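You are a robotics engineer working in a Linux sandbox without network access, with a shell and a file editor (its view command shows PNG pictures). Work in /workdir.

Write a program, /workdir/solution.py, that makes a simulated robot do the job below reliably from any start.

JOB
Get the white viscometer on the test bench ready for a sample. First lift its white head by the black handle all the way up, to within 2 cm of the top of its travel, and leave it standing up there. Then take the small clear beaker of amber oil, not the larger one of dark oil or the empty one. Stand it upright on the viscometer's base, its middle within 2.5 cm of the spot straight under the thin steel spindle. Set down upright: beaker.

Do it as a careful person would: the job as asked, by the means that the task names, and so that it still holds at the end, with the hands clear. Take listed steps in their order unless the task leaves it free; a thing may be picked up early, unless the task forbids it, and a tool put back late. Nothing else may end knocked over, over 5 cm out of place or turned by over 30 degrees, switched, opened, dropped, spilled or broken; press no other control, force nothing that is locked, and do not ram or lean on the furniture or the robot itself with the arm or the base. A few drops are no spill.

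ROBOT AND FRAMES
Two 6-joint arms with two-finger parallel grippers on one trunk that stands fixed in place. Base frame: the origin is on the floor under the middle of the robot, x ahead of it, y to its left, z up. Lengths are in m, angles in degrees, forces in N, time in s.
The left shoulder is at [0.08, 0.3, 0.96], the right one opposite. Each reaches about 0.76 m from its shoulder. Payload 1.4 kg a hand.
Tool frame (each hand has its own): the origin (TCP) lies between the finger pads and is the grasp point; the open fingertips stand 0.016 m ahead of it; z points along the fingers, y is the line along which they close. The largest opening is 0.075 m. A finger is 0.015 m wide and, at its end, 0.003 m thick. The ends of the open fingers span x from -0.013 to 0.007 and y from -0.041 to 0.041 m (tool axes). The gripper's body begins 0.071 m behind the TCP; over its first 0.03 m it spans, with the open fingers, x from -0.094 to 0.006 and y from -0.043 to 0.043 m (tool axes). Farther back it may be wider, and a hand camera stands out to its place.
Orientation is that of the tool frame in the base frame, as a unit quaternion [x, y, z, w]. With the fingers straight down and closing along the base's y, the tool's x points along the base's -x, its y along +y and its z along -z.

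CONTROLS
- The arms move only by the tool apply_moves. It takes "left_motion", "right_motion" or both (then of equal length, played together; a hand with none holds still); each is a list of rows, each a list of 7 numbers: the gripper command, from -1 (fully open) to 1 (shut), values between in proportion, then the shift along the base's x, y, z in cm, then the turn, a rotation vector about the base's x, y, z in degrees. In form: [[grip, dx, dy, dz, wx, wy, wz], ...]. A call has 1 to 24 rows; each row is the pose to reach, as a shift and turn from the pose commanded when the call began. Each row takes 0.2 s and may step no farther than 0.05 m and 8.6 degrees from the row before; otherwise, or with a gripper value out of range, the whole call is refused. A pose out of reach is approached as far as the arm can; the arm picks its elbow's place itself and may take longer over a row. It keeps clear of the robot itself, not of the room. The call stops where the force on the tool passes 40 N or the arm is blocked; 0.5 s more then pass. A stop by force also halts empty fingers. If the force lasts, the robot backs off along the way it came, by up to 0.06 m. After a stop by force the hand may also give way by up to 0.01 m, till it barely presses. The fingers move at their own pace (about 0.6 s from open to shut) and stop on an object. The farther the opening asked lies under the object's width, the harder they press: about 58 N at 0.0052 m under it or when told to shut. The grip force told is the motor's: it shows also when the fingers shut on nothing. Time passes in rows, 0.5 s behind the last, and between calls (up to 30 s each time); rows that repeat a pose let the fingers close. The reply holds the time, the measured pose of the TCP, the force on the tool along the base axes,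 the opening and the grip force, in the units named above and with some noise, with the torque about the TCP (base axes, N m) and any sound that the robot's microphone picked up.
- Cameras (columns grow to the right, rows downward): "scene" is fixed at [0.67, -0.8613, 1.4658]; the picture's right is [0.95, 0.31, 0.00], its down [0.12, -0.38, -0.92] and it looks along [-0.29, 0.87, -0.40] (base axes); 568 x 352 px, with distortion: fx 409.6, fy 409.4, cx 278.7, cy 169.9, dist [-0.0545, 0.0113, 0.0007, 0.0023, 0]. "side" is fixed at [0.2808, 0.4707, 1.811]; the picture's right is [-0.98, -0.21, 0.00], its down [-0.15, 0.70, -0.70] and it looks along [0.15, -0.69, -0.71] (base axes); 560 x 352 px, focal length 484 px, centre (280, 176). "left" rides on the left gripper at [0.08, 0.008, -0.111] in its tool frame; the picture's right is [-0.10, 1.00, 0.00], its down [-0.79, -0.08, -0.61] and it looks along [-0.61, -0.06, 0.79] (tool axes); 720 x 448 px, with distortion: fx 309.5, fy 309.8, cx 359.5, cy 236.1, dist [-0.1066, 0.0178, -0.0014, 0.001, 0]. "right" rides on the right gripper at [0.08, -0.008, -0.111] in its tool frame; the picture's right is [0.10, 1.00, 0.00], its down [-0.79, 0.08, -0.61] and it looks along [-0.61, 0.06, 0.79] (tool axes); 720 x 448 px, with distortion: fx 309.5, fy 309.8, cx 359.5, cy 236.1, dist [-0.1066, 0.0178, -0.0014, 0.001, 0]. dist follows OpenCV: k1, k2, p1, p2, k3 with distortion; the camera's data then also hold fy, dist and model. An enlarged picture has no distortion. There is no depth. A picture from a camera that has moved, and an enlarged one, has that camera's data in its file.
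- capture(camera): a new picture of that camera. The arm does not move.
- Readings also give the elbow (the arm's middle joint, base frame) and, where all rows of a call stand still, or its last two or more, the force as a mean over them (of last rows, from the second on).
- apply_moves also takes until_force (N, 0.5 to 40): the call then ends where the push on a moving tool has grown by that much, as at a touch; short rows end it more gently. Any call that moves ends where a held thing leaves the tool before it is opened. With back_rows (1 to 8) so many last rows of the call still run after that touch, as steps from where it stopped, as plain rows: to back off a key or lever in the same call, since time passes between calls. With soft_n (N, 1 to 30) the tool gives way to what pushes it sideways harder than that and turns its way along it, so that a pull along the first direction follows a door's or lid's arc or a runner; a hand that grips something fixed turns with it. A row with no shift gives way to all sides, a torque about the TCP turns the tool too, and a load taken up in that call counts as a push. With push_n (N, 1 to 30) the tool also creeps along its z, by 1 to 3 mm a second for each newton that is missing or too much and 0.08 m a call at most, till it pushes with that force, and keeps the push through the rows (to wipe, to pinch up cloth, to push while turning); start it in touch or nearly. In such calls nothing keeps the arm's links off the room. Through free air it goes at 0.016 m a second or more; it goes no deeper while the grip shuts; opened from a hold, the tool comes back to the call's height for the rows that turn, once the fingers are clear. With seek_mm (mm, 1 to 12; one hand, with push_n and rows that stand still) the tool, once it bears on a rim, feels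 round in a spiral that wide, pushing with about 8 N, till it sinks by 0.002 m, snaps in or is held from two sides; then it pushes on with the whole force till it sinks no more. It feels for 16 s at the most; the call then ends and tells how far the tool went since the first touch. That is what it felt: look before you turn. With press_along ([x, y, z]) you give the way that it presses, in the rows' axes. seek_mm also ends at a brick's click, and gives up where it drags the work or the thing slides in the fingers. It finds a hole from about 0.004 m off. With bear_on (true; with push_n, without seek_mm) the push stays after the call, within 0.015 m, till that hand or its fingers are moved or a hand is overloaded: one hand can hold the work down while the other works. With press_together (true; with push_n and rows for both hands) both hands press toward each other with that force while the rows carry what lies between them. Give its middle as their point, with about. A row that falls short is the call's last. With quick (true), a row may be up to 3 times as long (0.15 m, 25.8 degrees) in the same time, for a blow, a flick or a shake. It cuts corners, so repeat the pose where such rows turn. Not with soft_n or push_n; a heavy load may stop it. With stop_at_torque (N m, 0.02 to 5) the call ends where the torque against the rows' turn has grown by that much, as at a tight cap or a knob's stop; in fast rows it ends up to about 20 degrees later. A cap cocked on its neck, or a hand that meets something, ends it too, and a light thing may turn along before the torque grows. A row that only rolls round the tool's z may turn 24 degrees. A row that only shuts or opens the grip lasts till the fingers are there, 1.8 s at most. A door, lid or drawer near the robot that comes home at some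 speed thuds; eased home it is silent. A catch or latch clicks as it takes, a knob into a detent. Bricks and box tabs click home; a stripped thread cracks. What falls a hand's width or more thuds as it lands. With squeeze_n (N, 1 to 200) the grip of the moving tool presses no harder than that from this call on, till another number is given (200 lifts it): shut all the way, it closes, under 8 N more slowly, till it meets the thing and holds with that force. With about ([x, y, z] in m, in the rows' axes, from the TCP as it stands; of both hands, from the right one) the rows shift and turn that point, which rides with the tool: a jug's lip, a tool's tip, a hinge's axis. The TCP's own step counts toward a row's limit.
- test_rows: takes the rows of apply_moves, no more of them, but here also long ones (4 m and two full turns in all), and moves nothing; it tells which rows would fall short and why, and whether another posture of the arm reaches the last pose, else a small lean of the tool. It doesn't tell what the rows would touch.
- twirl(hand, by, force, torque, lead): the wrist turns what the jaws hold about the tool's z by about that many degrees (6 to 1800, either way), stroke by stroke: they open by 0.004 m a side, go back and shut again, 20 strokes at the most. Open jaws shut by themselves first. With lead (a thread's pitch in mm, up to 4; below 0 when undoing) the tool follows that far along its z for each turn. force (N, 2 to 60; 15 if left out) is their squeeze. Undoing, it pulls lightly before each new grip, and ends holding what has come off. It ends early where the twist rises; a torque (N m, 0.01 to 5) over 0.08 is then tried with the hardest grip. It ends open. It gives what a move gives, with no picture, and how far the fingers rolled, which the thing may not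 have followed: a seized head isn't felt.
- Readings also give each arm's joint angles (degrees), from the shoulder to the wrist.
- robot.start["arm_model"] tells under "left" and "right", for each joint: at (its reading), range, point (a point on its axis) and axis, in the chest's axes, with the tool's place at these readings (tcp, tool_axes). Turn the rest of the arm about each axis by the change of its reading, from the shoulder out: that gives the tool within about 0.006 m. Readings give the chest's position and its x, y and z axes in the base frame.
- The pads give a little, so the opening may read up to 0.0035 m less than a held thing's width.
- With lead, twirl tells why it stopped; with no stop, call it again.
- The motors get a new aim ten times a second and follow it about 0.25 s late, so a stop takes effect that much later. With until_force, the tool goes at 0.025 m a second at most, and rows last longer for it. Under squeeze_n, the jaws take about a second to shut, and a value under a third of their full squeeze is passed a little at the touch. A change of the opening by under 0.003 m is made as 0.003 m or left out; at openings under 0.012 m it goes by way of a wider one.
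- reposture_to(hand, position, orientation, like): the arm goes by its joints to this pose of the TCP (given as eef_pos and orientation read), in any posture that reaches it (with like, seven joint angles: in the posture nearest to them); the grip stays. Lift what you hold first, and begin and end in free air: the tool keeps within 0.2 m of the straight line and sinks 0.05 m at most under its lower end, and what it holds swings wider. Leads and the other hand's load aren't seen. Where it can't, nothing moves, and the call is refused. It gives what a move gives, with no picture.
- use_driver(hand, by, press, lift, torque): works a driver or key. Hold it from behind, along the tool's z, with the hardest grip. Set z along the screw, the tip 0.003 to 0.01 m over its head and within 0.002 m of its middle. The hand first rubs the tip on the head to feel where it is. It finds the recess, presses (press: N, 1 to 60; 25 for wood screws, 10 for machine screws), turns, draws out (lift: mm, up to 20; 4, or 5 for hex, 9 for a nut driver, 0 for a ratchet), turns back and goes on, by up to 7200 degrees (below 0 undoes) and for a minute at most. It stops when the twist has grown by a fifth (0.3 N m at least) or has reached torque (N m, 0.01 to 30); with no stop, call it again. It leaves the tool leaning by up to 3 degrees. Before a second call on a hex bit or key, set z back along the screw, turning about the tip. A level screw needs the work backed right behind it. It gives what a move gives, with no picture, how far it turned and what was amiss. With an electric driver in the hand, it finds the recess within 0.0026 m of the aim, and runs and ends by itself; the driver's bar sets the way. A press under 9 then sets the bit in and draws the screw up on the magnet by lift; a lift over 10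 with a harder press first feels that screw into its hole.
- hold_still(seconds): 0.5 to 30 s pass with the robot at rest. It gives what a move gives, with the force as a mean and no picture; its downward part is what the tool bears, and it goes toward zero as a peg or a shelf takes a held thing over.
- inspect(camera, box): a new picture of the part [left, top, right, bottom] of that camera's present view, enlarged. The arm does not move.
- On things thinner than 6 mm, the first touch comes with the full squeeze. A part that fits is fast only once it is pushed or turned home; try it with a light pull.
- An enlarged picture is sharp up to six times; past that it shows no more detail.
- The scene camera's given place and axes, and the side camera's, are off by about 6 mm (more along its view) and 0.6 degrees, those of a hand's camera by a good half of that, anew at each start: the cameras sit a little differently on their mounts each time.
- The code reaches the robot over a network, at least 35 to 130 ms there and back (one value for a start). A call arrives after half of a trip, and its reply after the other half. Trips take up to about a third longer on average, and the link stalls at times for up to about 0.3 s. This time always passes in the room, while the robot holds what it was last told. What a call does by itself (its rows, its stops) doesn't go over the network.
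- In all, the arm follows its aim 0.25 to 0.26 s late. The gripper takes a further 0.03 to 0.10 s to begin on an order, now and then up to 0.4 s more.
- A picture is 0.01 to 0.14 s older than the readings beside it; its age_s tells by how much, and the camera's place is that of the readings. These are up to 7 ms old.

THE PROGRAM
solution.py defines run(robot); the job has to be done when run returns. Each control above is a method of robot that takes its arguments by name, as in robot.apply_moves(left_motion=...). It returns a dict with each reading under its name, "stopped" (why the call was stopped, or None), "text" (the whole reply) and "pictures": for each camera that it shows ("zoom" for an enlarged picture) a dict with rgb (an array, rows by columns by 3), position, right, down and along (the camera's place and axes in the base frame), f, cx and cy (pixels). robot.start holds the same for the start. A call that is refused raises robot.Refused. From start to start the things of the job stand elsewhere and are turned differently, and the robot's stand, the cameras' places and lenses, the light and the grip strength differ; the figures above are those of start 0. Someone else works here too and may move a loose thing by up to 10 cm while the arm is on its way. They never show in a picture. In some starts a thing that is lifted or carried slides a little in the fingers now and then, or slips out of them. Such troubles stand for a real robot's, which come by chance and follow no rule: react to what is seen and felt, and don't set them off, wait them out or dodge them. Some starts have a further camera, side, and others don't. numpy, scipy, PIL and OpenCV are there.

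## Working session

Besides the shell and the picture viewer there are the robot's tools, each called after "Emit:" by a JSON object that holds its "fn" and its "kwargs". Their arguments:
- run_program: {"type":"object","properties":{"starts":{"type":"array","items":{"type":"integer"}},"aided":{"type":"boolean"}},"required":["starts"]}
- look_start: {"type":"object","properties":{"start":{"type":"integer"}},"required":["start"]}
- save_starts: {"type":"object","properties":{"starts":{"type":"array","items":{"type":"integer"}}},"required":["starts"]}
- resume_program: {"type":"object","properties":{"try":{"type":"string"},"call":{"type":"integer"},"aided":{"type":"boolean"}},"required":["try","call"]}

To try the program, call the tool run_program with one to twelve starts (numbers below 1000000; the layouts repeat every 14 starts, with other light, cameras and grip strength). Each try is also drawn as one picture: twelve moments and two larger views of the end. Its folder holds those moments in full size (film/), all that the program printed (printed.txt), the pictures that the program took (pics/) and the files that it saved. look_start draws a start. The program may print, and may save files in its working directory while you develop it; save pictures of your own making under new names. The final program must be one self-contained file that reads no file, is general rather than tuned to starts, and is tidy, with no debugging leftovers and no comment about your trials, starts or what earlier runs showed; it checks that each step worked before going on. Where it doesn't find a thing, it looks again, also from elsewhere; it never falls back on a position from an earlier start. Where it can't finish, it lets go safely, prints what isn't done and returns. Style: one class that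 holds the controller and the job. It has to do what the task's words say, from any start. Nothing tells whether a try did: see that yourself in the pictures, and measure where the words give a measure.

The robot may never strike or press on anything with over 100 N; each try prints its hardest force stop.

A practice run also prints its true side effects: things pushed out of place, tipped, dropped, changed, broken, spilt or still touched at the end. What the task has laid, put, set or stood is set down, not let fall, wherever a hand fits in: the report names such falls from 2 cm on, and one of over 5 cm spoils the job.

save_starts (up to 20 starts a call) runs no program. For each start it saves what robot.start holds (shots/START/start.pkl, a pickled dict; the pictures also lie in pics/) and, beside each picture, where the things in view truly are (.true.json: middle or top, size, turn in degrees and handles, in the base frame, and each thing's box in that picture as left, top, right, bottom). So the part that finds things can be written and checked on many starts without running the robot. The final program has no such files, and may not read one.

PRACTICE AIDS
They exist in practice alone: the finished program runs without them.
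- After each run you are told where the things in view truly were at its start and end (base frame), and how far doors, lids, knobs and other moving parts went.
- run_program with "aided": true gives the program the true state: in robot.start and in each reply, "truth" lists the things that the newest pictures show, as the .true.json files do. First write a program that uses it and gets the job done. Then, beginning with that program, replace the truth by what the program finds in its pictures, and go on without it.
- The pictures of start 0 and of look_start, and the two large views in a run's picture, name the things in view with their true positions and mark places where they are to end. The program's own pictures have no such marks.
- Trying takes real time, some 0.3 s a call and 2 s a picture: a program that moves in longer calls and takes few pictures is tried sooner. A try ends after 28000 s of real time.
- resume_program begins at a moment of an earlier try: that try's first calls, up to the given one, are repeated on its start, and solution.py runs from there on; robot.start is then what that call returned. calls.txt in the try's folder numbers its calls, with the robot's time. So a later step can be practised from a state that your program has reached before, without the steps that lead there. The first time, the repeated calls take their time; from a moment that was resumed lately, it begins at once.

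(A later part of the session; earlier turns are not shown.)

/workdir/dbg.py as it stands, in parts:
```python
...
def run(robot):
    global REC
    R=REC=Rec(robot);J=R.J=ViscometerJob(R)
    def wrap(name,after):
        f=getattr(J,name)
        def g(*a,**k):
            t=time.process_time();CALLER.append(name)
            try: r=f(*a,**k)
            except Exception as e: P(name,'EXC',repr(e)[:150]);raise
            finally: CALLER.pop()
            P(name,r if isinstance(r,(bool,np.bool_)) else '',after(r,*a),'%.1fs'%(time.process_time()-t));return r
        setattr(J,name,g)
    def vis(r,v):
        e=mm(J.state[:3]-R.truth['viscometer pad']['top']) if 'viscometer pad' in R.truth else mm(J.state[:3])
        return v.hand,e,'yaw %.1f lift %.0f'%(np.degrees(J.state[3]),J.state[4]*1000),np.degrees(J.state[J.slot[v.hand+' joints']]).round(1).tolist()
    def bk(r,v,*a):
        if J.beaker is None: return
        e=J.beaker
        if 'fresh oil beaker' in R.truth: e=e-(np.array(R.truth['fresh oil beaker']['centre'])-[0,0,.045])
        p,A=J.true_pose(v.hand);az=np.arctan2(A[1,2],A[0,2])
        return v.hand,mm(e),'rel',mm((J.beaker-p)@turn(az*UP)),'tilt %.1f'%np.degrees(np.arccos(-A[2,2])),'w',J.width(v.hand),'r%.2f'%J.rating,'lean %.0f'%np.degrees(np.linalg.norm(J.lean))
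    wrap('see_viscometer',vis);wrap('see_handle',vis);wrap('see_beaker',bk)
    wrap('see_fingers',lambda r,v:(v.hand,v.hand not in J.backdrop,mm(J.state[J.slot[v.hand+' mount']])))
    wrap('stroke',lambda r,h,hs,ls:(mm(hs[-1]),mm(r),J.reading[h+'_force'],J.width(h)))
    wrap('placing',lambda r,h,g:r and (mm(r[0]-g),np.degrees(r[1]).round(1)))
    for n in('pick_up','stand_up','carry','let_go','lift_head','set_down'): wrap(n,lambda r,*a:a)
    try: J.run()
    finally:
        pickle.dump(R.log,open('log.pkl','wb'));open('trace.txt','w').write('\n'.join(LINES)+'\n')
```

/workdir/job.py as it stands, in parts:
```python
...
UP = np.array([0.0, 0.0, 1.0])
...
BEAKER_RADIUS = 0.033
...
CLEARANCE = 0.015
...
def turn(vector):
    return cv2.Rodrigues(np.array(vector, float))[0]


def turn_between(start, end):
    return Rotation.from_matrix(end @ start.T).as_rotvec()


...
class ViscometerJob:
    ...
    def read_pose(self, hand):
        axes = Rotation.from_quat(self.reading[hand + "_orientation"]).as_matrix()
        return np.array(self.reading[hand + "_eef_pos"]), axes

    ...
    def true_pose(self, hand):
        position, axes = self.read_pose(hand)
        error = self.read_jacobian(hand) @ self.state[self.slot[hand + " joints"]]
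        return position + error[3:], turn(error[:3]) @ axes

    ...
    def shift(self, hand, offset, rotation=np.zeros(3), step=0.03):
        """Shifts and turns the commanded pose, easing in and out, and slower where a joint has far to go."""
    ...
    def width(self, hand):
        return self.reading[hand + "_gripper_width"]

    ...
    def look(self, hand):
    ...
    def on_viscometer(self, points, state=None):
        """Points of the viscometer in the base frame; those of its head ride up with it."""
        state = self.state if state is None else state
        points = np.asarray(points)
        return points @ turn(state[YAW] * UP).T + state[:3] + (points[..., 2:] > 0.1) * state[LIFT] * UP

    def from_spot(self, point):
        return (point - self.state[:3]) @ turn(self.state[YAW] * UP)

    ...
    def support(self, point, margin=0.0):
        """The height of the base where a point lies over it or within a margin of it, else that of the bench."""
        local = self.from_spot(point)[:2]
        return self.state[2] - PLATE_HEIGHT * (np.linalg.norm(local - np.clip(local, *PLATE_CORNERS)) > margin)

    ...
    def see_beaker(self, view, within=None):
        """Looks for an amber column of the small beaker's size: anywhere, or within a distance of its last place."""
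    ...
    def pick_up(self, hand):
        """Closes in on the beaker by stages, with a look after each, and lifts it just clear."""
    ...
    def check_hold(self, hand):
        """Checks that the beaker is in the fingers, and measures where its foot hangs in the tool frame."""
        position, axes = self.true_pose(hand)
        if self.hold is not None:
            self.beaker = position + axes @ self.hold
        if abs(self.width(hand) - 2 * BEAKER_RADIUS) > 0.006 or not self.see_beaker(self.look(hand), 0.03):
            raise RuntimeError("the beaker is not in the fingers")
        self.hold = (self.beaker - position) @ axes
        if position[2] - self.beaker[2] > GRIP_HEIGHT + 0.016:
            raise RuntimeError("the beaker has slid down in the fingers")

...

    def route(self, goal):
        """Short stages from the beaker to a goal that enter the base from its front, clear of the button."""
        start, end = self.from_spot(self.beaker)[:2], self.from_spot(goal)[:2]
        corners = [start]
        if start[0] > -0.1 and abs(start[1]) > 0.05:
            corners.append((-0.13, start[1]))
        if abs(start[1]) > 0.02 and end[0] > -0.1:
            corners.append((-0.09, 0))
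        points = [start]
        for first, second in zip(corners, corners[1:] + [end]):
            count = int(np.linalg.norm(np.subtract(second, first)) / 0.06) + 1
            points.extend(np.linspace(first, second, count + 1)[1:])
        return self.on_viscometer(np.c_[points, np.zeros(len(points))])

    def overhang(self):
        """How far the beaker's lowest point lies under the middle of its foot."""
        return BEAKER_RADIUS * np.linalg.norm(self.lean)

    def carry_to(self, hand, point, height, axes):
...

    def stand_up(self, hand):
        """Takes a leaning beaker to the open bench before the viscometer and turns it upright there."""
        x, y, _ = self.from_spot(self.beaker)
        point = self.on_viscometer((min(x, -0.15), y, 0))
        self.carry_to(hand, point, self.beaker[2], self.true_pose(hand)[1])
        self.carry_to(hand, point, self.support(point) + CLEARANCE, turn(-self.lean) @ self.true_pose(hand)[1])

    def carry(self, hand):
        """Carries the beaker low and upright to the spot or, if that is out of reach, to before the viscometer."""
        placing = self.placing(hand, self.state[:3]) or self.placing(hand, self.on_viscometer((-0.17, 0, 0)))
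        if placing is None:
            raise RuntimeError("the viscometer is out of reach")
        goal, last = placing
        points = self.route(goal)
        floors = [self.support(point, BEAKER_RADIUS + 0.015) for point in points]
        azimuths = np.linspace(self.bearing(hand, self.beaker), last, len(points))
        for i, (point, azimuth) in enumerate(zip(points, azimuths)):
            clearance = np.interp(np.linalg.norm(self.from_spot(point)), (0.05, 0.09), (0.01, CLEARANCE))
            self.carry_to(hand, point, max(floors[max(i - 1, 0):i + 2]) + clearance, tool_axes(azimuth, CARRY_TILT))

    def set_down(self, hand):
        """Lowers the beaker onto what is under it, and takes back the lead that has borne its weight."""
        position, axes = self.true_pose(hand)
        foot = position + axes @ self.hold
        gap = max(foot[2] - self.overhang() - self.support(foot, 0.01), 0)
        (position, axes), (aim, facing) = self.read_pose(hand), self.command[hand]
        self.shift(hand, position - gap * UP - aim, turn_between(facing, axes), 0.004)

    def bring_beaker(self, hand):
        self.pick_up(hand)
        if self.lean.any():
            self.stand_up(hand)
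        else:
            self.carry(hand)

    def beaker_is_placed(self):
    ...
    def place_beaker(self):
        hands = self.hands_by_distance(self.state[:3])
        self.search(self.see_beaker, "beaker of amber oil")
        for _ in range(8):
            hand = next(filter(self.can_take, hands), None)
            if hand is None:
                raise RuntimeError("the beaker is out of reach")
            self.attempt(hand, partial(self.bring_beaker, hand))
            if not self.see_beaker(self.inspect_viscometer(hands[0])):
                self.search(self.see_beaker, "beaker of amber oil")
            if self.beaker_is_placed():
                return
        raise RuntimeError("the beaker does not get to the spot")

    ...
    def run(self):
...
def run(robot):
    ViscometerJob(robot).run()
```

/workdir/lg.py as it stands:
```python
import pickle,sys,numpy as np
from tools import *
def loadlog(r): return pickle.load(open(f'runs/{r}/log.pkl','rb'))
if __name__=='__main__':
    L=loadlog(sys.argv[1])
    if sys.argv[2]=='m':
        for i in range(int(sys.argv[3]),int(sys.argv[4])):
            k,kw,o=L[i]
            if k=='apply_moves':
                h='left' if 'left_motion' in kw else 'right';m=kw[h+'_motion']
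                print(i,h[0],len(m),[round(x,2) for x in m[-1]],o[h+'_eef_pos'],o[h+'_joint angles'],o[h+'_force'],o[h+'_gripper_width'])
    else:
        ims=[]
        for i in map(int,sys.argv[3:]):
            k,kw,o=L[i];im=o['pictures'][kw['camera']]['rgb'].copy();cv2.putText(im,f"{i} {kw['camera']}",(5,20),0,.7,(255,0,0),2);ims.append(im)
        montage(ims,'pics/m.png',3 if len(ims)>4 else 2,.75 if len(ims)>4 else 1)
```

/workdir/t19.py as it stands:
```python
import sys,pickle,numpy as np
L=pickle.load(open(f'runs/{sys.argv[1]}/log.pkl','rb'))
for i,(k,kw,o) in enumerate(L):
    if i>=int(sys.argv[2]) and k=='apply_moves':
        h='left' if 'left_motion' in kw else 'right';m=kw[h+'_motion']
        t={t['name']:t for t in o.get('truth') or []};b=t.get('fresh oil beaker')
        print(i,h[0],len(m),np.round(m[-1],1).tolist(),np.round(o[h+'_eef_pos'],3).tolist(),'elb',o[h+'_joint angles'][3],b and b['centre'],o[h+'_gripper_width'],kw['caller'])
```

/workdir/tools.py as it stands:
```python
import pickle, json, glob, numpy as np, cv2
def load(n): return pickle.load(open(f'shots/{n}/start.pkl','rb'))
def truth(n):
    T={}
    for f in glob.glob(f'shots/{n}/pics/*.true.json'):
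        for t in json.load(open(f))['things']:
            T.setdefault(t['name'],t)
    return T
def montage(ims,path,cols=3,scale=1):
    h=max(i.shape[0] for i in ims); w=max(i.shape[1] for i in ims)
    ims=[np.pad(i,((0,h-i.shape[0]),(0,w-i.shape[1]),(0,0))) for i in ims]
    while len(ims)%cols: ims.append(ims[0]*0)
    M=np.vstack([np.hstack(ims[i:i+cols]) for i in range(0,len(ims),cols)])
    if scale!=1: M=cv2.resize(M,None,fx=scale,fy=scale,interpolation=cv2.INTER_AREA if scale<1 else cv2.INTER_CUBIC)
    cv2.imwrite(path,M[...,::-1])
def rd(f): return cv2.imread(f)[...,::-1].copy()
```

```bash
cd /workdir; python3 - <<'E'
s=open('job.py').read()
def rep(a,b):
    global s
    assert s.count(a)==1,(s.count(a),a)
    s=s.replace(a,b)
rep("if abs(self.width(hand) - 2 * BEAKER_RADIUS) > 0.006 or not","if self.width(hand) < 2 * BEAKER_RADIUS - 0.006 or not")
a=s.index("    def route(");b=s.index("    def overhang(")
s=s[:a]+'''    def route(self, goal):
        """Short stages from the beaker to a goal; they enter the base from its front and never end over its edge."""
        points = [self.from_spot(self.beaker)[:2]]
        x, y = points[0]

        def extend(end, stage=0.06):
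            count = int(np.linalg.norm(end - points[-1]) / stage) + 1
            points.extend(np.linspace(points[-1], end, count + 1)[1:])

        if self.support(self.beaker) < self.state[2] and x > -0.12:
            extend((-0.135, y))
        if self.support(self.beaker) < self.support(goal):
            extend((-0.135, np.clip(y, -0.03, 0.03)))
            extend((-0.06, 0), stage=1)
        extend(self.from_spot(goal)[:2])
        return self.on_viscometer(np.c_[points, np.zeros(len(points))])

'''+s[b:]
a=s.index("    def stand_up(");b=s.index("    def carry(")
s=s[:a]+'''    def stand_up(self, hand):
        """Takes a leaning beaker to the open bench and turns it upright, unless that would lower the hand's camera."""
        x, y, _ = self.from_spot(self.beaker)
        point = self.on_viscometer((min(x, -0.15), y, 0))
        axes = self.true_pose(hand)[1]
        self.carry_to(hand, point, self.beaker[2], axes)
        upright = turn(-self.lean) @ axes
        self.carry_to(hand, point, self.support(point) + CLEARANCE, upright if upright[2, 2] < axes[2, 2] else axes)

'''+s[b:]
rep("""            clearance = np.interp(np.linalg.norm(self.from_spot(point)), (0.05, 0.09), (0.01, CLEARANCE))
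""","""            if self.lean.any():
                self.stand_up(hand)
                raise RuntimeError("the beaker leaned in the fingers")
            clearance = np.interp(np.linalg.norm(self.from_spot(point)), (0.03, 0.09), (0.01, CLEARANCE))
""")
rep("""        self.pick_up(hand)
        if self.lean.any():
            self.stand_up(hand)
        else:
            self.carry(hand)
""","""        self.pick_up(hand)
        self.carry(hand)
""")
open('job.py','w').write(s)
d=open('dbg.py').read()
d=d.replace("    try: J.run()\n","    TEST(J,R)\n    try: J.run()\n")
open('dbg.py','w').write(d)
E
cat > none.py <<'E'
def TEST(J,R): pass
E
cat > force1.py <<'E'
def TEST(J,R):
    # first attempt with the other hand; second attempt is broken off on the base; a false place for the beaker once
    n={'take':0,'to':0,'pick':0}
    take,to,pick=J.can_take,J.carry_to,J.pick_up
    def can_take(h):
        n['take']+=1
        return n['take']>1 and take(h)
    def carry_to(h,p,*a):
        to(h,p,*a)
        if abs(J.from_spot(p)[0]+.06)<.002 and not n['to']:
            n['to']=1;raise RuntimeError('TEST break')
    J.can_take,J.carry_to=can_take,carry_to
E
cat job.py dbg.py force1.py > solution.py
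```

```text
(no output)
```

Emit:
{"fn": "run_program", "kwargs": {"starts": [116,110,112], "aided": true}}

```text
start 116: the program ran to its end; ended at 166 s after 121 calls; force stops 0; side effects: none; picture: runs/017_start116/film.png
truly, at the start (base frame, m): viscometer head middle [0.773, -0.05, 1.05], slid to 0.105 (shut 0.0, open 0.105); fresh oil beaker middle [0.64, 0.081, 0.905], turned 55.0 degrees; viscometer pad top [0.74, -0.05, 0.876], turned 90.0 degrees; empty beaker middle [0.617, -0.23, 0.905], turned -90.0 degrees; particle counter door middle [0.641, -0.428, 1.004], turned to 0.0 degrees (shut 0.0, open 110.0); switches drawer middle [0.68, -0.255, 0.682], slid to 0.0 (shut 0.0, open 0.384); spring cartridge middle [0.56, 0.62, 0.887], turned -90.0 degrees; viscometer button middle [0.71, -0.115, 0.884], slid to -0.0 (shut 0.0, open 0.005); viscometer spindle middle [0.74, -0.05, 0.919], turned to 0.0 degrees (shut 0.0, open 360.0); aluminium test block middle [0.618, -0.607, 0.676], turned -85.0 degrees; bench scale middle [0.84, 0.35, 0.869], turned -90.0 degrees
truly, at the end (base frame, m): viscometer head middle [0.773, -0.05, 1.155], slid to 0.0002 (shut 0.0, open 0.105); fresh oil beaker middle [0.733, -0.051, 0.921], turned 47.0 degrees; viscometer pad top [0.74, -0.05, 0.876], turned 90.0 degrees; particle counter door middle [0.641, -0.428, 1.004], turned to 0.0 degrees (shut 0.0, open 110.0); empty beaker middle [0.617, -0.23, 0.905], turned -90.0 degrees
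truly, parts that move: viscometer head slides from 0 (shut) to 105 (open) mm: 105 at the start, 0 to 105 on the way, 0.2 at the end; particle counter door turns from 0 (shut) to 110 (open) degrees: 0 at the start, 0 to 0 on the way, 0 at the end; switches drawer slides from 0 (shut) to 384 (open) mm: 0 at the start, 0 to 0 on the way, 0 at the end; viscometer button slides from 0 (shut) to 5 (open) mm: -0 at the start, -0 to -0 on the way, -0 at the end; viscometer spindle turns from 0 (shut) to 360 (open) degrees: 0 at the start, -1.9 to 0 on the way, -1.9 at the end; sipper probe slides from 0 (shut) to 155 (open) mm: 0 at the start, 0 to 0 on the way, 0 at the end; bench scale tare button slides from 0 (shut) to 2 (open) mm: -0 at the start, -0 to -0 on the way, -0 at the end
Letting go to try again: TEST break.
Done: the head is up and the beaker is under the spindle.

start 110: the program ran to its end; ended at 162 s after 110 calls; force stops 0; side effects: none; picture: runs/017_start110/film.png
truly, at the start (base frame, m): viscometer head middle [0.773, 0.05, 1.05], slid to 0.105 (shut 0.0, open 0.105); fresh oil beaker middle [0.568, 0.031, 0.905], turned -28.0 degrees; viscometer pad top [0.74, 0.05, 0.876], turned 90.0 degrees; empty beaker middle [0.518, -0.13, 0.905], turned -90.0 degrees; particle counter door middle [0.641, -0.328, 1.004], turned to 0.0 degrees (shut 0.0, open 110.0); pressure switch middle [0.637, -0.19, 0.668], turned -150.0 degrees; aluminium test block middle [0.618, -0.507, 0.676], turned -85.0 degrees; bench scale tare button middle [0.754, 0.395, 0.879], slid to -0.0 (shut 0.0, open 0.002); pressure switch middle [0.636, -0.121, 0.668], turned 148.0 degrees; switches drawer middle [0.68, -0.155, 0.682], slid to 0.0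 (shut 0.0, open 0.384); stirring rod middle [0.55, -0.65, 0.864], turned -90.0 degrees; viscometer spindle middle [0.74, 0.05, 0.919], turned to 0.0 degrees (shut 0.0, open 360.0); viscometer button middle [0.71, -0.015, 0.884], slid to -0.0 (shut 0.0, open 0.005); used oil beaker middle [0.798, -0.15, 0.915], turned -90.0 degrees; sipper probe middle [0.74, -0.325, 1.17], slid to 0.0 (shut 0.0, open 0.155)
truly, at the end (base frame, m): viscometer head middle [0.773, 0.05, 1.155], slid to 0.0 (shut 0.0, open 0.105); fresh oil beaker middle [0.734, 0.051, 0.921], turned -38.0 degrees; viscometer pad top [0.74, 0.05, 0.876], turned 90.0 degrees; empty beaker middle [0.518, -0.13, 0.905], turned -90.0 degrees; particle counter door middle [0.641, -0.328, 1.004], turned to 0.0 degrees (shut 0.0, open 110.0)
truly, parts that move: viscometer head slides from 0 (shut) to 105 (open) mm: 105 at the start, 0 to 105 on the way, 0 at the end; particle counter door turns from 0 (shut) to 110 (open) degrees: 0 at the start, 0 to 0 on the way, 0 at the end; bench scale tare button slides from 0 (shut) to 2 (open) mm: -0 at the start, -0 to -0 on the way, -0 at the end; switches drawer slides from 0 (shut) to 384 (open) mm: 0 at the start, 0 to 0 on the way, 0 at the end; viscometer spindle turns from 0 (shut) to 360 (open) degrees: 0 at the start, 0 to 0 on the way, 0 at the end; viscometer button slides from 0 (shut) to 5 (open) mm: -0 at the start, -0 to -0 on the way, -0 at the end; sipper probe slides from 0 (shut) to 155 (open) mm: 0 at the start, 0 to 0 on the way, 0 at the end
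Letting go to try again: TEST break.
Done: the head is up and the beaker is under the spindle.

start 112: the program ran to its end; ended at 214 s after 166 calls; force stops 0; side effects: none; picture: runs/017_start112/film.png
truly, at the start (base frame, m): viscometer head middle [0.623, -0.2, 1.05], slid to 0.105 (shut 0.0, open 0.105); fresh oil beaker middle [0.502, -0.032, 0.905], turned -28.0 degrees; viscometer pad top [0.59, -0.2, 0.876], turned 90.0 degrees; red cartridge plunger middle [0.41, 0.47, 0.931], slid to -0.0 (shut 0.0, open 0.026); empty beaker middle [0.41, -0.331, 0.905], turned -90.0 degrees; spring cartridge middle [0.41, 0.47, 0.887], turned -90.0 degrees; particle counter door middle [0.491, -0.578, 1.004], turned to 0.0 degrees (shut 0.0, open 110.0); green cartridge plunger middle [0.41, 0.57, 0.931], slid to -0.0 (shut 0.0, open 0.026); spring cartridge middle [0.41, 0.57, 0.887], turned -90.0 degrees; spring tester crosshead middle [0.61, 0.5, 1.041], slid to 0.0 (shut 0.0, open 0.06); bench scale tare button middle [0.604, 0.145, 0.879], slid to -0.0 (shut 0.0, open 0.002); sipper probe middle [0.59, -0.575, 1.17], slid to 0.0 (shut 0.0, open 0.155); viscometer button middle [0.56, -0.265, 0.884], slid to -0.0 (shut 0.0, open 0.005); particle counter button middle [0.491, -0.762, 0.97], slid to -0.0 (shut 0.0, open 0.005); spring tester handwheel middle [0.645, 0.495, 1.155], turned to 0.0 degrees (shut 0.0, open 1080.0); bench scale middle [0.69, 0.2, 0.869], turned -90.0 degrees
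truly, at the end (base frame, m): viscometer head middle [0.623, -0.2, 1.155], slid to 0.0 (shut 0.0, open 0.105); fresh oil beaker middle [0.596, -0.202, 0.921], turned -75.0 degrees; viscometer pad top [0.59, -0.2, 0.876], turned 90.0 degrees; empty beaker middle [0.41, -0.331, 0.905], turned -90.0 degrees; red cartridge plunger middle [0.41, 0.47, 0.931], slid to -0.0 (shut 0.0, open 0.026); viscometer spindle middle [0.59, -0.2, 1.024], turned to 0.0 degrees (shut 0.0, open 360.0); particle counter door middle [0.491, -0.578, 1.004], turned to 0.0 degrees (shut 0.0, open 110.0); viscometer button middle [0.56, -0.265, 0.884], slid to -0.0 (shut 0.0, open 0.005); spring tester crosshead middle [0.61, 0.5, 1.041], slid to 0.0 (shut 0.0, open 0.06); sipper probe middle [0.59, -0.575, 1.17], slid to 0.0 (shut 0.0, open 0.155); spring tester handwheel middle [0.645, 0.495, 1.155], turned to 0.0 degrees (shut 0.0, open 1080.0)
truly, parts that move: viscometer head slides from 0 (shut) to 105 (open) mm: 105 at the start, 0 to 105 on the way, 0 at the end; red cartridge plunger slides from 0 (shut) to 26 (open) mm: -0 at the start, -0 to -0 on the way, -0 at the end; particle counter door turns from 0 (shut) to 110 (open) degrees: 0 at the start, 0 to 0 on the way, 0 at the end; green cartridge plunger slides from 0 (shut) to 26 (open) mm: -0 at the start, -0 to -0 on the way, -0 at the end; spring tester crosshead slides from 0 (shut) to 60 (open) mm: 0 at the start, 0 to 0 on the way, 0 at the end; bench scale tare button slides from 0 (shut) to 2 (open) mm: -0 at the start, -0 to -0 on the way, -0 at the end; sipper probe slides from 0 (shut) to 155 (open) mm: 0 at the start, 0 to 0 on the way, 0 at the end; viscometer button slides from 0 (shut) to 5 (open) mm: -0 at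 the start, -0 to -0 on the way, -0 at the end
Letting go to try again: the beaker is not in the fingers.
Letting go to try again: the beaker has slid down in the fingers.
Letting go to try again: the beaker is not in the fingers.
Letting go to try again: TEST break.
Done: the head is up and the beaker is under the spindle.
```

```bash
cd /workdir; python3 t19.py 017_start116 92 | cut -c1-125| head -22; grep -v "see_fingers  ('.*False" runs/017_start112/trace.txt | grep -vE "see_visc|see_handle" | cut -c1-125 | sed -n '4,70p'
```

```text
93 r 3 [-1.0, 2.9, 2.5, -6.5, -3.7, 8.7, 1.8] [0.51, -0.123, 1.071] elb 53.0 [0.681, -0.046, 0.921] 0.075 ['pick_up']
95 r 6 [-1.0, 6.2, 3.3, -6.6, 9.7, -22.9, 0.7] [0.574, -0.09, 1.004] elb 91.7 [0.681, -0.046, 0.921] 0.075 ['pick_up']
97 r 4 [-1.0, 4.0, 1.9, -4.9, 4.5, -9.7, 0.3] [0.614, -0.071, 0.96] elb 97.7 [0.681, -0.046, 0.921] 0.075 ['pick_up']
98 r 1 [-1.0, -0.0, 0.0, -0.4, 0.1, 0.4, 0.0] [0.614, -0.071, 0.956] elb 97.8 [0.681, -0.046, 0.921] 0.075 ['pick_up']
100 r 4 [-1.0, 3.0, 1.3, -0.5, 0.0, 0.2, -0.1] [0.642, -0.059, 0.948] elb 88.4 [0.681, -0.046, 0.921] 0.075 ['pick_up']
101 r 1 [-1.0, 0.1, 0.1, 0.2, -0.0, 0.2, -0.2] [0.644, -0.058, 0.949] elb 87.6 [0.681, -0.046, 0.921] 0.075 ['pick_up']
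103 r 6 [-1.0, 3.4, 1.5, -0.1, -0.3, 0.1, -0.2] [0.679, -0.044, 0.948] elb 72.5 [0.681, -0.046, 0.921] 0.075 ['pick_up']
105 r 2 [1.0, 0.0, 0.0, 0.0, 0.0, 0.0, 0.0] [0.679, -0.043, 0.949] elb 72.1 [0.681, -0.047, 0.921] 0.0666 ['pick_up']
107 r 6 [1.0, 0.9, 0.3, 5.7, 2.4, -5.9, -0.0] [0.681, -0.042, 0.96] elb 70.2 [0.683, -0.045, 0.93] 0.0666 ['stroke']
110 r 12 [1.0, 5.0, -0.9, -0.2, -0.0, 0.2, -10.2] [0.731, -0.049, 0.978] elb 42.9 [0.734, -0.05, 0.948] 0.0662 ['carry']
111 r 2 [1.0, 0.0, -0.1, -1.6, 0.1, 1.5, -0.5] [0.731, -0.05, 0.964] elb 42.7 [0.733, -0.051, 0.935] 0.0662 ['carry']
112 r 1 [1.0, -0.0, -0.1, -0.5, 0.0, 0.5, 0.0] [0.731, -0.05, 0.964] elb 42.7 [0.733, -0.051, 0.934] 0.0662 ['carry']
113 r 1 [1.0, -0.0, -0.0, -0.5, -0.2, 0.6, 0.2] [0.731, -0.05, 0.958] elb 42.8 [0.732, -0.051, 0.927] 0.0662 ['carry']
115 r 8 [1.0, -0.6, 0.1, -2.9, -1.2, 3.0, 0.3] [0.731, -0.048, 0.95] elb 43.5 [0.733, -0.051, 0.922] 0.0662 ['set_down']
116 r 2 [-1.0, 0.0, 0.0, 0.0, 0.0, 0.0, 0.0] [0.731, -0.048, 0.95] elb 43.5 [0.733, -0.051, 0.921] 0.075 ['let_go']
117 r 15 [-1.0, -9.2, -2.0, 3.4, 0.0, 0.0, 0.0] [0.641, -0.069, 0.968] elb 84.5 [0.733, -0.051, 0.921] 0.075 ['let_go']
118 r 3 [-1.0, -1.8, -0.4, 6.2, 0.0, 0.0, 0.0] [0.622, -0.073, 1.027] elb 82.5 [0.733, -0.051, 0.921] 0.075 ['let_go']
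119 r 7 [-1.0, -14.2, -7.3, 10.3, -6.8, 23.7, 8.0] [0.482, -0.142, 1.137] elb 59.9 [0.733, -0.051, 0.921] 0.075 []
121 r 10 [-1.0, -21.9, -19.3, -3.7, -3.5, 14.3, -19.7] [0.264, -0.338, 1.107] elb 96.9 [0.733, -0.051, 0.921] 0.075 []
17 let_go  ('right',) 0.0s
21 see_beaker True ('right', [-10, -4, 6], 'rel', [251, 17, -253], 'tilt 35.2', 'w', 0.0749, 'r0.90', 'lean 0') 0.9s
24 see_fingers  ('left', True, [0, 0, 3, 0, 0, 5]) 0.0s
24 see_beaker True ('left', [-7, -11, 3], 'rel', [202, -4, -207], 'tilt 34.3', 'w', 0.075, 'r0.93', 'lean 0') 0.4s
27 see_beaker True ('left', [-5, -12, 3], 'rel', [121, 2, -125], 'tilt 60.3', 'w', 0.075, 'r0.94', 'lean 0') 0.5s
29 see_beaker True ('left', [-6, -10, 4], 'rel', [73, 1, -73], 'tilt 70.0', 'w', 0.075, 'r0.97', 'lean 0') 0.4s
32 see_beaker True ('left', [-7, -10, 4], 'rel', [34, 0, -66], 'tilt 70.2', 'w', 0.075, 'r0.96', 'lean 0') 0.3s
35 see_beaker True ('left', [-7, -11, 4], 'rel', [1, -1, -64], 'tilt 70.0', 'w', 0.075, 'r0.97', 'lean 0') 0.3s
37 see_beaker True ('left', [-6, -10, 4], 'rel', [1, 0, -63], 'tilt 69.7', 'w', 0.0666, 'r0.97', 'lean 0') 0.3s
38 stroke  (15, 12, [-0.6, 0.2, -4.2], 0.0666) 0.0s
39 see_beaker True ('left', [-6, -10, 5], 'rel', [1, 0, -63], 'tilt 70.3', 'w', 0.0666, 'r0.97', 'lean 0') 0.2s
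39 pick_up  ('left',) 2.9s
39 placing  ([-9, 8, 0], np.float64(-35.9)) 0.1s
40 see_beaker True ('left', [-6, -10, 5], 'rel', [1, 0, -63], 'tilt 70.3', 'w', 0.0666, 'r0.96', 'lean 0') 0.2s
45 see_beaker False ('left', [-4, -16, 36], 'rel', [4, 0, -63], 'tilt 73.1', 'w', 0.0664, 'r0.00', 'lean 0') 0.2s
45 carry EXC RuntimeError('the beaker is not in the fingers')
46 set_down  ('left',) 0.0s
49 let_go  ('left',) 0.0s
52 see_beaker True ('right', [-8, -14, 5], 'rel', [187, 177, -262], 'tilt 43.0', 'w', 0.0749, 'r0.90', 'lean 0') 0.5s
54 see_beaker True ('right', [-8, -13, 3], 'rel', [192, 12, -213], 'tilt 36.0', 'w', 0.0749, 'r0.89', 'lean 0') 0.9s
56 see_beaker True ('right', [-7, -11, 3], 'rel', [118, 2, -124], 'tilt 60.2', 'w', 0.0749, 'r0.91', 'lean 0') 1.3s
58 see_beaker True ('right', [-10, -13, 5], 'rel', [68, 0, -73], 'tilt 70.1', 'w', 0.0749, 'r0.96', 'lean 0') 0.9s
61 see_beaker True ('right', [-10, -13, 5], 'rel', [35, 0, -66], 'tilt 70.1', 'w', 0.0749, 'r0.95', 'lean 0') 1.0s
64 see_beaker True ('right', [-10, -12, 4], 'rel', [-2, 0, -64], 'tilt 70.4', 'w', 0.0749, 'r0.94', 'lean 0') 0.6s
66 see_beaker True ('right', [-11, -12, 4], 'rel', [-3, -1, -63], 'tilt 70.0', 'w', 0.0663, 'r0.95', 'lean 0') 0.7s
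67 stroke  (15, 23, [-0.3, -1.0, -3.9], 0.067) 0.0s
68 see_beaker True ('right', [-9, -11, 6], 'rel', [-3, -1, -84], 'tilt 72.1', 'w', 0.067, 'r0.93', 'lean 0') 0.5s
68 pick_up EXC RuntimeError('the beaker has slid down in the fingers')
69 set_down  ('right',) 0.0s
72 let_go  ('right',) 0.0s
74 see_beaker True ('right', [-10, -13, 4], 'rel', [192, 172, -271], 'tilt 45.0', 'w', 0.075, 'r0.91', 'lean 0') 0.5s
76 see_beaker True ('right', [-11, -13, 2], 'rel', [191, 15, -211], 'tilt 35.1', 'w', 0.075, 'r0.89', 'lean 0') 1.0s
78 see_beaker True ('right', [-7, -11, 3], 'rel', [121, -1, -123], 'tilt 60.1', 'w', 0.075, 'r0.92', 'lean 0') 1.5s
80 see_beaker True ('right', [-14, -14, 5], 'rel', [65, 1, -73], 'tilt 70.3', 'w', 0.075, 'r0.96', 'lean 0') 1.0s
83 see_beaker True ('right', [-11, -13, 5], 'rel', [36, 1, -66], 'tilt 70.0', 'w', 0.075, 'r0.95', 'lean 0') 1.1s
86 see_beaker True ('right', [-12, -12, 5], 'rel', [-2, 0, -64], 'tilt 70.5', 'w', 0.075, 'r0.94', 'lean 0') 0.7s
88 see_beaker True ('right', [-11, -13, 5], 'rel', [-3, 0, -64], 'tilt 70.4', 'w', 0.0663, 'r0.94', 'lean 0') 0.6s
89 stroke  (15, 15, [-0.2, 0.2, -5.1], 0.0663) 0.0s
90 see_beaker True ('right', [-11, -13, 7], 'rel', [-3, -1, -64], 'tilt 71.1', 'w', 0.0663, 'r0.94', 'lean 0') 0.4s
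90 pick_up  ('right',) 7.0s
90 placing  ([0, 0, 0], np.float64(2.1)) 0.0s
91 see_beaker True ('right', [-11, -12, 8], 'rel', [-2, -1, -64], 'tilt 71.1', 'w', 0.0663, 'r0.94', 'lean 0') 0.5s
94 see_beaker True ('right', [-11, -12, 7], 'rel', [-2, 0, -64], 'tilt 70.7', 'w', 0.0663, 'r0.94', 'lean 0') 0.4s
98 see_beaker False ('right', [-9, -12, 39], 'rel', [-2, 1, -64], 'tilt 70.8', 'w', 0.0662, 'r0.00', 'lean 0') 0.4s
98 carry EXC RuntimeError('the beaker is not in the fingers')
99 set_down  ('right',) 0.0s
102 let_go  ('right',) 0.0s
104 see_beaker True ('right', [-10, -13, 4], 'rel', [183, 143, -270], 'tilt 45.1', 'w', 0.075, 'r0.90', 'lean 0') 0.5s
106 see_beaker True ('right', [-11, -12, 2], 'rel', [191, 12, -211], 'tilt 35.4', 'w', 0.075, 'r0.90', 'lean 0') 0.9s
108 see_beaker True ('right', [-8, -10, 3], 'rel', [120, 1, -124], 'tilt 59.8', 'w', 0.075, 'r0.91', 'lean 0') 1.3s
110 see_beaker True ('right', [-14, -15, 5], 'rel', [64, -2, -72], 'tilt 70.6', 'w', 0.075, 'r0.91', 'lean 0') 0.8s
113 see_beaker True ('right', [-13, -14, 5], 'rel', [35, 0, -66], 'tilt 70.2', 'w', 0.075, 'r0.94', 'lean 0') 0.9s
116 see_beaker True ('right', [-12, -12, 5], 'rel', [-1, 1, -64], 'tilt 70.4', 'w', 0.075, 'r0.95', 'lean 0') 0.6s
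118 see_beaker True ('right', [-12, -13, 5], 'rel', [0, 0, -63], 'tilt 70.0', 'w', 0.0653, 'r0.95', 'lean 0') 0.8s
119 stroke  (15, 17, [1.4, 0.1, -5.6], 0.0653) 0.0s
120 see_beaker True ('right', [-12, -12, 7], 'rel', [-1, 0, -63], 'tilt 71.0', 'w', 0.0653, 'r0.94', 'lean 0') 0.5s
120 pick_up  ('right',) 6.5s
120 placing  ([0, 0, 0], np.float64(2.1)) 0.0s
122 see_beaker True ('right', [-11, -13, 8], 'rel', [-1, 0, -63], 'tilt 70.1', 'w', 0.0653, 'r0.94', 'lean 0') 0.5s
125 see_beaker True ('right', [-12, -12, 7], 'rel', [-1, 0, -63], 'tilt 70.1', 'w', 0.0653, 'r0.94', 'lean 0') 0.4s
127 see_beaker True ('right', [-12, -14, 7], 'rel', [0, 0, -63], 'tilt 69.9', 'w', 0.0653, 'r0.96', 'lean 0') 0.5s
129 see_beaker True ('right', [-14, -14, 6], 'rel', [0, 0, -63], 'tilt 70.6', 'w', 0.0653, 'r0.96', 'lean 0') 0.5s
131 see_beaker True ('right', [-15, -16, 5], 'rel', [0, 0, -63], 'tilt 70.5', 'w', 0.0653, 'r0.94', 'lean 0') 0.4s
131 carry EXC RuntimeError('TEST break')
132 set_down  ('right',) 0.0s
135 let_go  ('right',) 0.0s
137 see_beaker True ('right', [-12, -14, 2], 'rel', [219, 10, -254], 'tilt 44.9', 'w', 0.075, 'r0.89', 'lean 0') 0.6s
```

```bash
cd /workdir; python3 t19.py 017_start112 36 | cut -c1-125| sed -n '1,9p;22,27p;38,50p'; python3 lg.py 017_start112 p 40 45 68 98
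```

```text
36 l 2 [1.0, 0.0, 0.0, 0.0, 0.0, 0.0, 0.0] [0.501, -0.033, 0.925] elb 112.9 [0.502, -0.032, 0.905] 0.0666 ['pick_up']
38 l 6 [1.0, 0.9, -0.7, 4.9, -3.6, -4.7, 0.0] [0.504, -0.036, 0.938] elb 111.4 [0.505, -0.034, 0.916] 0.0666 ['stroke']
41 l 6 [1.0, -5.1, 0.0, 0.5, 0.1, -0.0, 0.3] [0.46, -0.038, 0.959] elb 120.1 [0.46, -0.033, 0.905] 0.0666 ['carry']
42 l 2 [1.0, -0.5, 0.2, -1.3, 0.9, 1.5, 0.1] [0.459, -0.038, 0.958] elb 120.8 [0.459, -0.033, 0.905] 0.0666 ['carry']
43 l 2 [1.0, -0.5, 0.2, -1.3, 1.2, 1.9, -0.0] [0.458, -0.038, 0.958] elb 121.0 [0.459, -0.032, 0.905] 0.0664 ['carry']
44 l 2 [1.0, -0.4, 0.2, -1.3, 1.3, 2.0, -0.4] [0.458, -0.038, 0.958] elb 121.2 [0.459, -0.032, 0.905] 0.0664 ['carry']
46 l 7 [1.0, 1.2, -0.3, -1.3, -2.0, -3.5, 0.8] [0.467, -0.044, 0.956] elb 122.3 [0.467, -0.04, 0.905] 0.0664 ['set_down']
47 l 2 [-1.0, 0.0, 0.0, 0.0, 0.0, 0.0, 0.0] [0.464, -0.042, 0.94] elb 122.7 [0.467, -0.04, 0.905] 0.075 ['let_go']
48 l 9 [-1.0, -7.7, 5.9, 2.5, 0.0, 0.0, 0.0] [0.386, 0.019, 0.951] elb 143.6 [0.467, -0.04, 0.905] 0.075 ['let_go']
69 r 7 [1.0, -0.4, -0.3, -2.5, -2.1, 3.1, -0.1] [0.462, -0.031, 0.966] elb 132.3 [0.471, -0.038, 0.905] 0.067 ['set_down']
70 r 2 [-1.0, 0.0, 0.0, 0.0, 0.0, 0.0, 0.0] [0.462, -0.031, 0.966] elb 132.3 [0.471, -0.038, 0.905] 0.075 ['let_go']
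71 r 10 [-1.0, -8.1, -5.0, 3.1, 0.0, 0.0, 0.0] [0.386, -0.079, 0.997] elb 147.4 [0.471, -0.038, 0.905] 0.075 ['let_go']
72 r 2 [-1.0, -1.6, -1.0, 4.7, 0.0, 0.0, 0.0] [0.367, -0.091, 1.036] elb 143.0 [0.471, -0.038, 0.905] 0.075 ['let_go']
73 r 8 [-1.0, -5.3, -15.4, 10.5, -10.2, 25.4, -21.9] [0.313, -0.244, 1.146] elb 96.6 [0.471, -0.038, 0.905] 0.075 []
75 r 5 [-1.0, -0.6, 10.8, -6.8, -4.1, 9.1, 21.6] [0.308, -0.138, 1.083] elb 101.7 [0.471, -0.038, 0.905] 0.075 ['pick_up']
95 r 5 [1.0, -0.0, -4.7, 1.2, 0.1, 0.7, -4.2] [0.452, -0.071, 0.979] elb 136.9 [0.459, -0.075, 0.905] 0.0662 ['carry']
96 r 1 [1.0, -0.1, -0.3, -0.4, -0.8, 0.8, 0.0] [0.451, -0.073, 0.979] elb 136.9 [0.457, -0.078, 0.905] 0.0662 ['carry']
97 r 1 [1.0, -0.0, -0.1, -0.4, -0.5, 0.4, -0.1] [0.451, -0.073, 0.979] elb 137.0 [0.457, -0.078, 0.905] 0.0662 ['carry']
99 r 11 [1.0, -0.0, 0.3, -4.3, -0.3, 1.7, 0.4] [0.462, -0.067, 0.977] elb 139.3 [0.471, -0.072, 0.905] 0.0662 ['set_down']
100 r 2 [-1.0, 0.0, 0.0, 0.0, 0.0, 0.0, 0.0] [0.455, -0.07, 0.95] elb 140.1 [0.47, -0.072, 0.905] 0.075 ['let_go']
101 r 10 [-1.0, -8.7, -3.8, 3.1, 0.0, 0.0, 0.0] [0.368, -0.108, 0.975] elb 154.8 [0.47, -0.072, 0.905] 0.075 ['let_go']
102 r 3 [-1.0, -1.7, -0.8, 6.8, 0.0, 0.0, 0.0] [0.347, -0.117, 1.034] elb 145.6 [0.47, -0.072, 0.905] 0.075 ['let_go']
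103 r 7 [-1.0, -3.2, -12.9, 10.6, -8.2, 24.1, -14.0] [0.315, -0.245, 1.144] elb 97.2 [0.47, -0.072, 0.905] 0.075 []
105 r 5 [-1.0, -1.4, 8.6, -6.7, -3.7, 9.3, 18.6] [0.302, -0.161, 1.083] elb 104.0 [0.47, -0.072, 0.905] 0.075 ['pick_up']
107 r 6 [-1.0, 5.7, 3.7, -8.2, 12.0, -21.6, 1.5] [0.36, -0.124, 1.002] elb 141.2 [0.47, -0.072, 0.905] 0.075 ['pick_up']
109 r 4 [-1.0, 3.9, 2.2, -4.9, 5.0, -9.0, 0.1] [0.399, -0.1, 0.953] elb 152.2 [0.47, -0.072, 0.905] 0.075 ['pick_up']
111 r 4 [-1.0, 2.8, 1.3, -0.6, -0.1, 0.4, -0.4] [0.423, -0.088, 0.941] elb 147.2 [0.47, -0.072, 0.905] 0.075 ['pick_up']
112 r 1 [-1.0, 0.4, 0.1, 0.5, 0.3, -0.5, -0.3] [0.427, -0.086, 0.947] elb 146.1 [0.47, -0.072, 0.905] 0.075 ['pick_up']
```

View /workdir/pics/m.png

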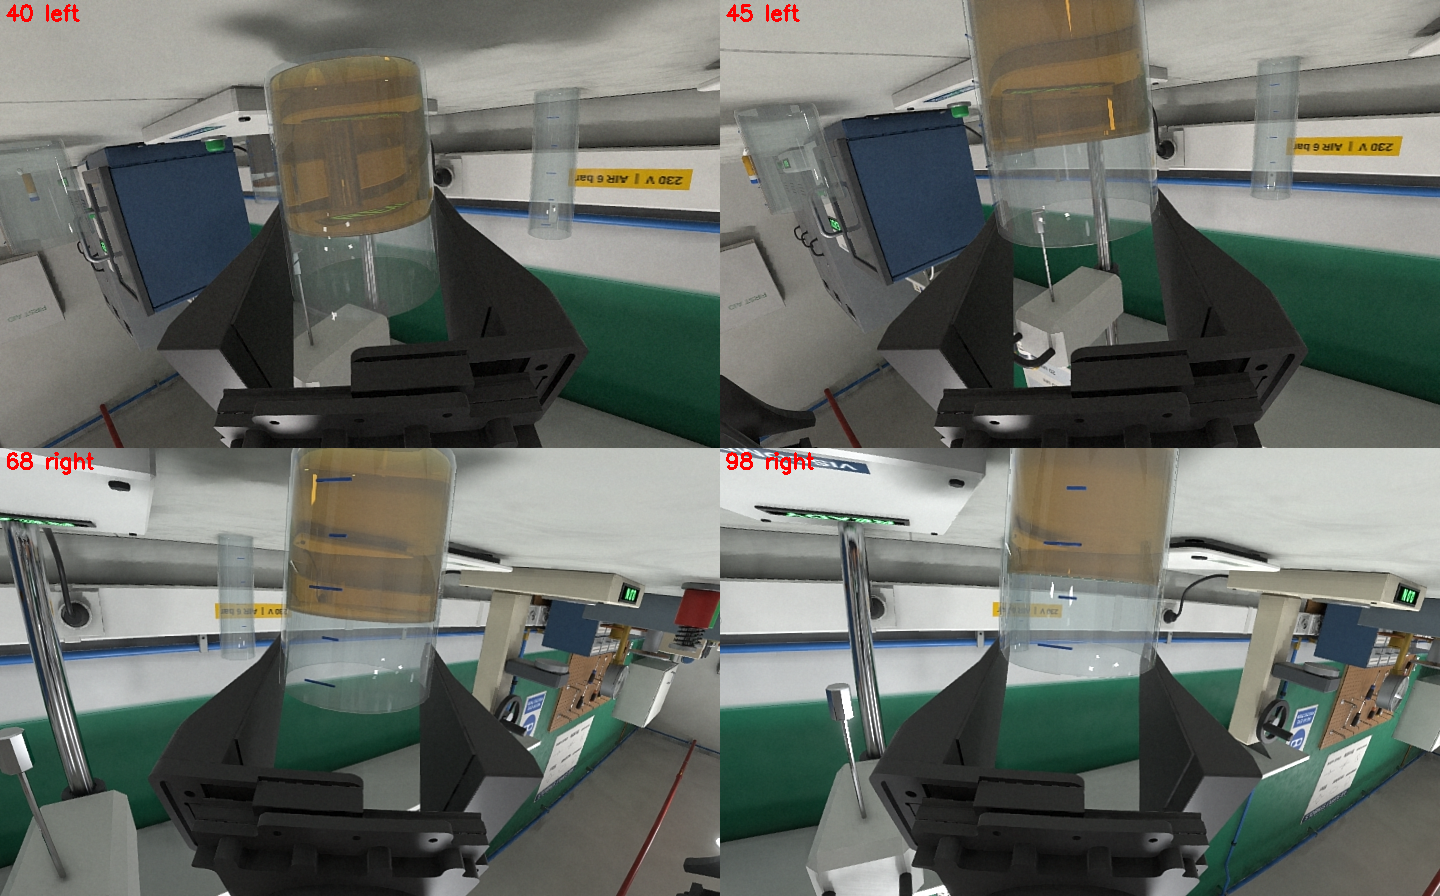

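```bash
cd /workdir; python3 - <<'E'
s=open('job.py').read()
def rep(a,b):
    global s
    assert s.count(a)==1,(s.count(a),a)
    s=s.replace(a,b)
rep("not self.see_beaker(self.look(hand), 0.03):","not self.see_beaker(self.look(hand), 0.045):")
a=s.index("    def set_down(");b=s.index("    def bring_beaker(")
s=s[:a]+'''    def set_down(self, hand):
        """Lowers the beaker onto what is under it, and takes back the command's lead till the hand is slack."""
        position, axes = self.true_pose(hand)
        foot = position + axes @ self.hold
        for gap in (max(foot[2] - self.overhang() - self.support(foot, 0.01), 0), 0):
            (position, axes), (aim, facing) = self.read_pose(hand), self.command[hand]
            self.shift(hand, position - gap * UP - aim, turn_between(facing, axes), 0.004)

'''+s[b:]
rep("""        points = [self.from_spot(self.beaker)[:2]]
        x, y = points[0]

        def extend(end, stage=0.06):
            count = int(np.linalg.norm(end - points[-1]) / stage) + 1
            points.extend(np.linspace(points[-1], end, count + 1)[1:])

        if self.support(self.beaker) < self.state[2] and x > -0.12:
            extend((-0.135, y))
        if self.support(self.beaker) < self.support(goal):
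            extend((-0.135, np.clip(y, -0.03, 0.03)))
            extend((-0.06, 0), stage=1)
        extend(self.from_spot(goal)[:2])
""","""        start, end = self.from_spot(self.beaker)[:2], self.from_spot(goal)[:2]
        points = [start]

        def extend(corner):
            count = int(np.linalg.norm(corner - points[-1]) / 0.06) + 1
            points.extend(np.linspace(points[-1], corner, count + 1)[1:])

        if self.support(self.beaker) == self.state[2]:
            extend(start + 0.2 * (end - start))
        elif start[0] > -0.12:
            extend((-0.135, start[1]))
        if self.support(self.beaker) < self.support(goal):
            extend((-0.135, np.clip(start[1], -0.03, 0.03)))
            points.append(np.array([-0.06, 0]))
        extend(end)
""")
rep("for _ in range(8):\n            hand = next","for _ in range(12):\n            hand = next")
open('job.py','w').write(s)
E
cat job.py dbg.py none.py > solution.py
```

```text
(no output)
```

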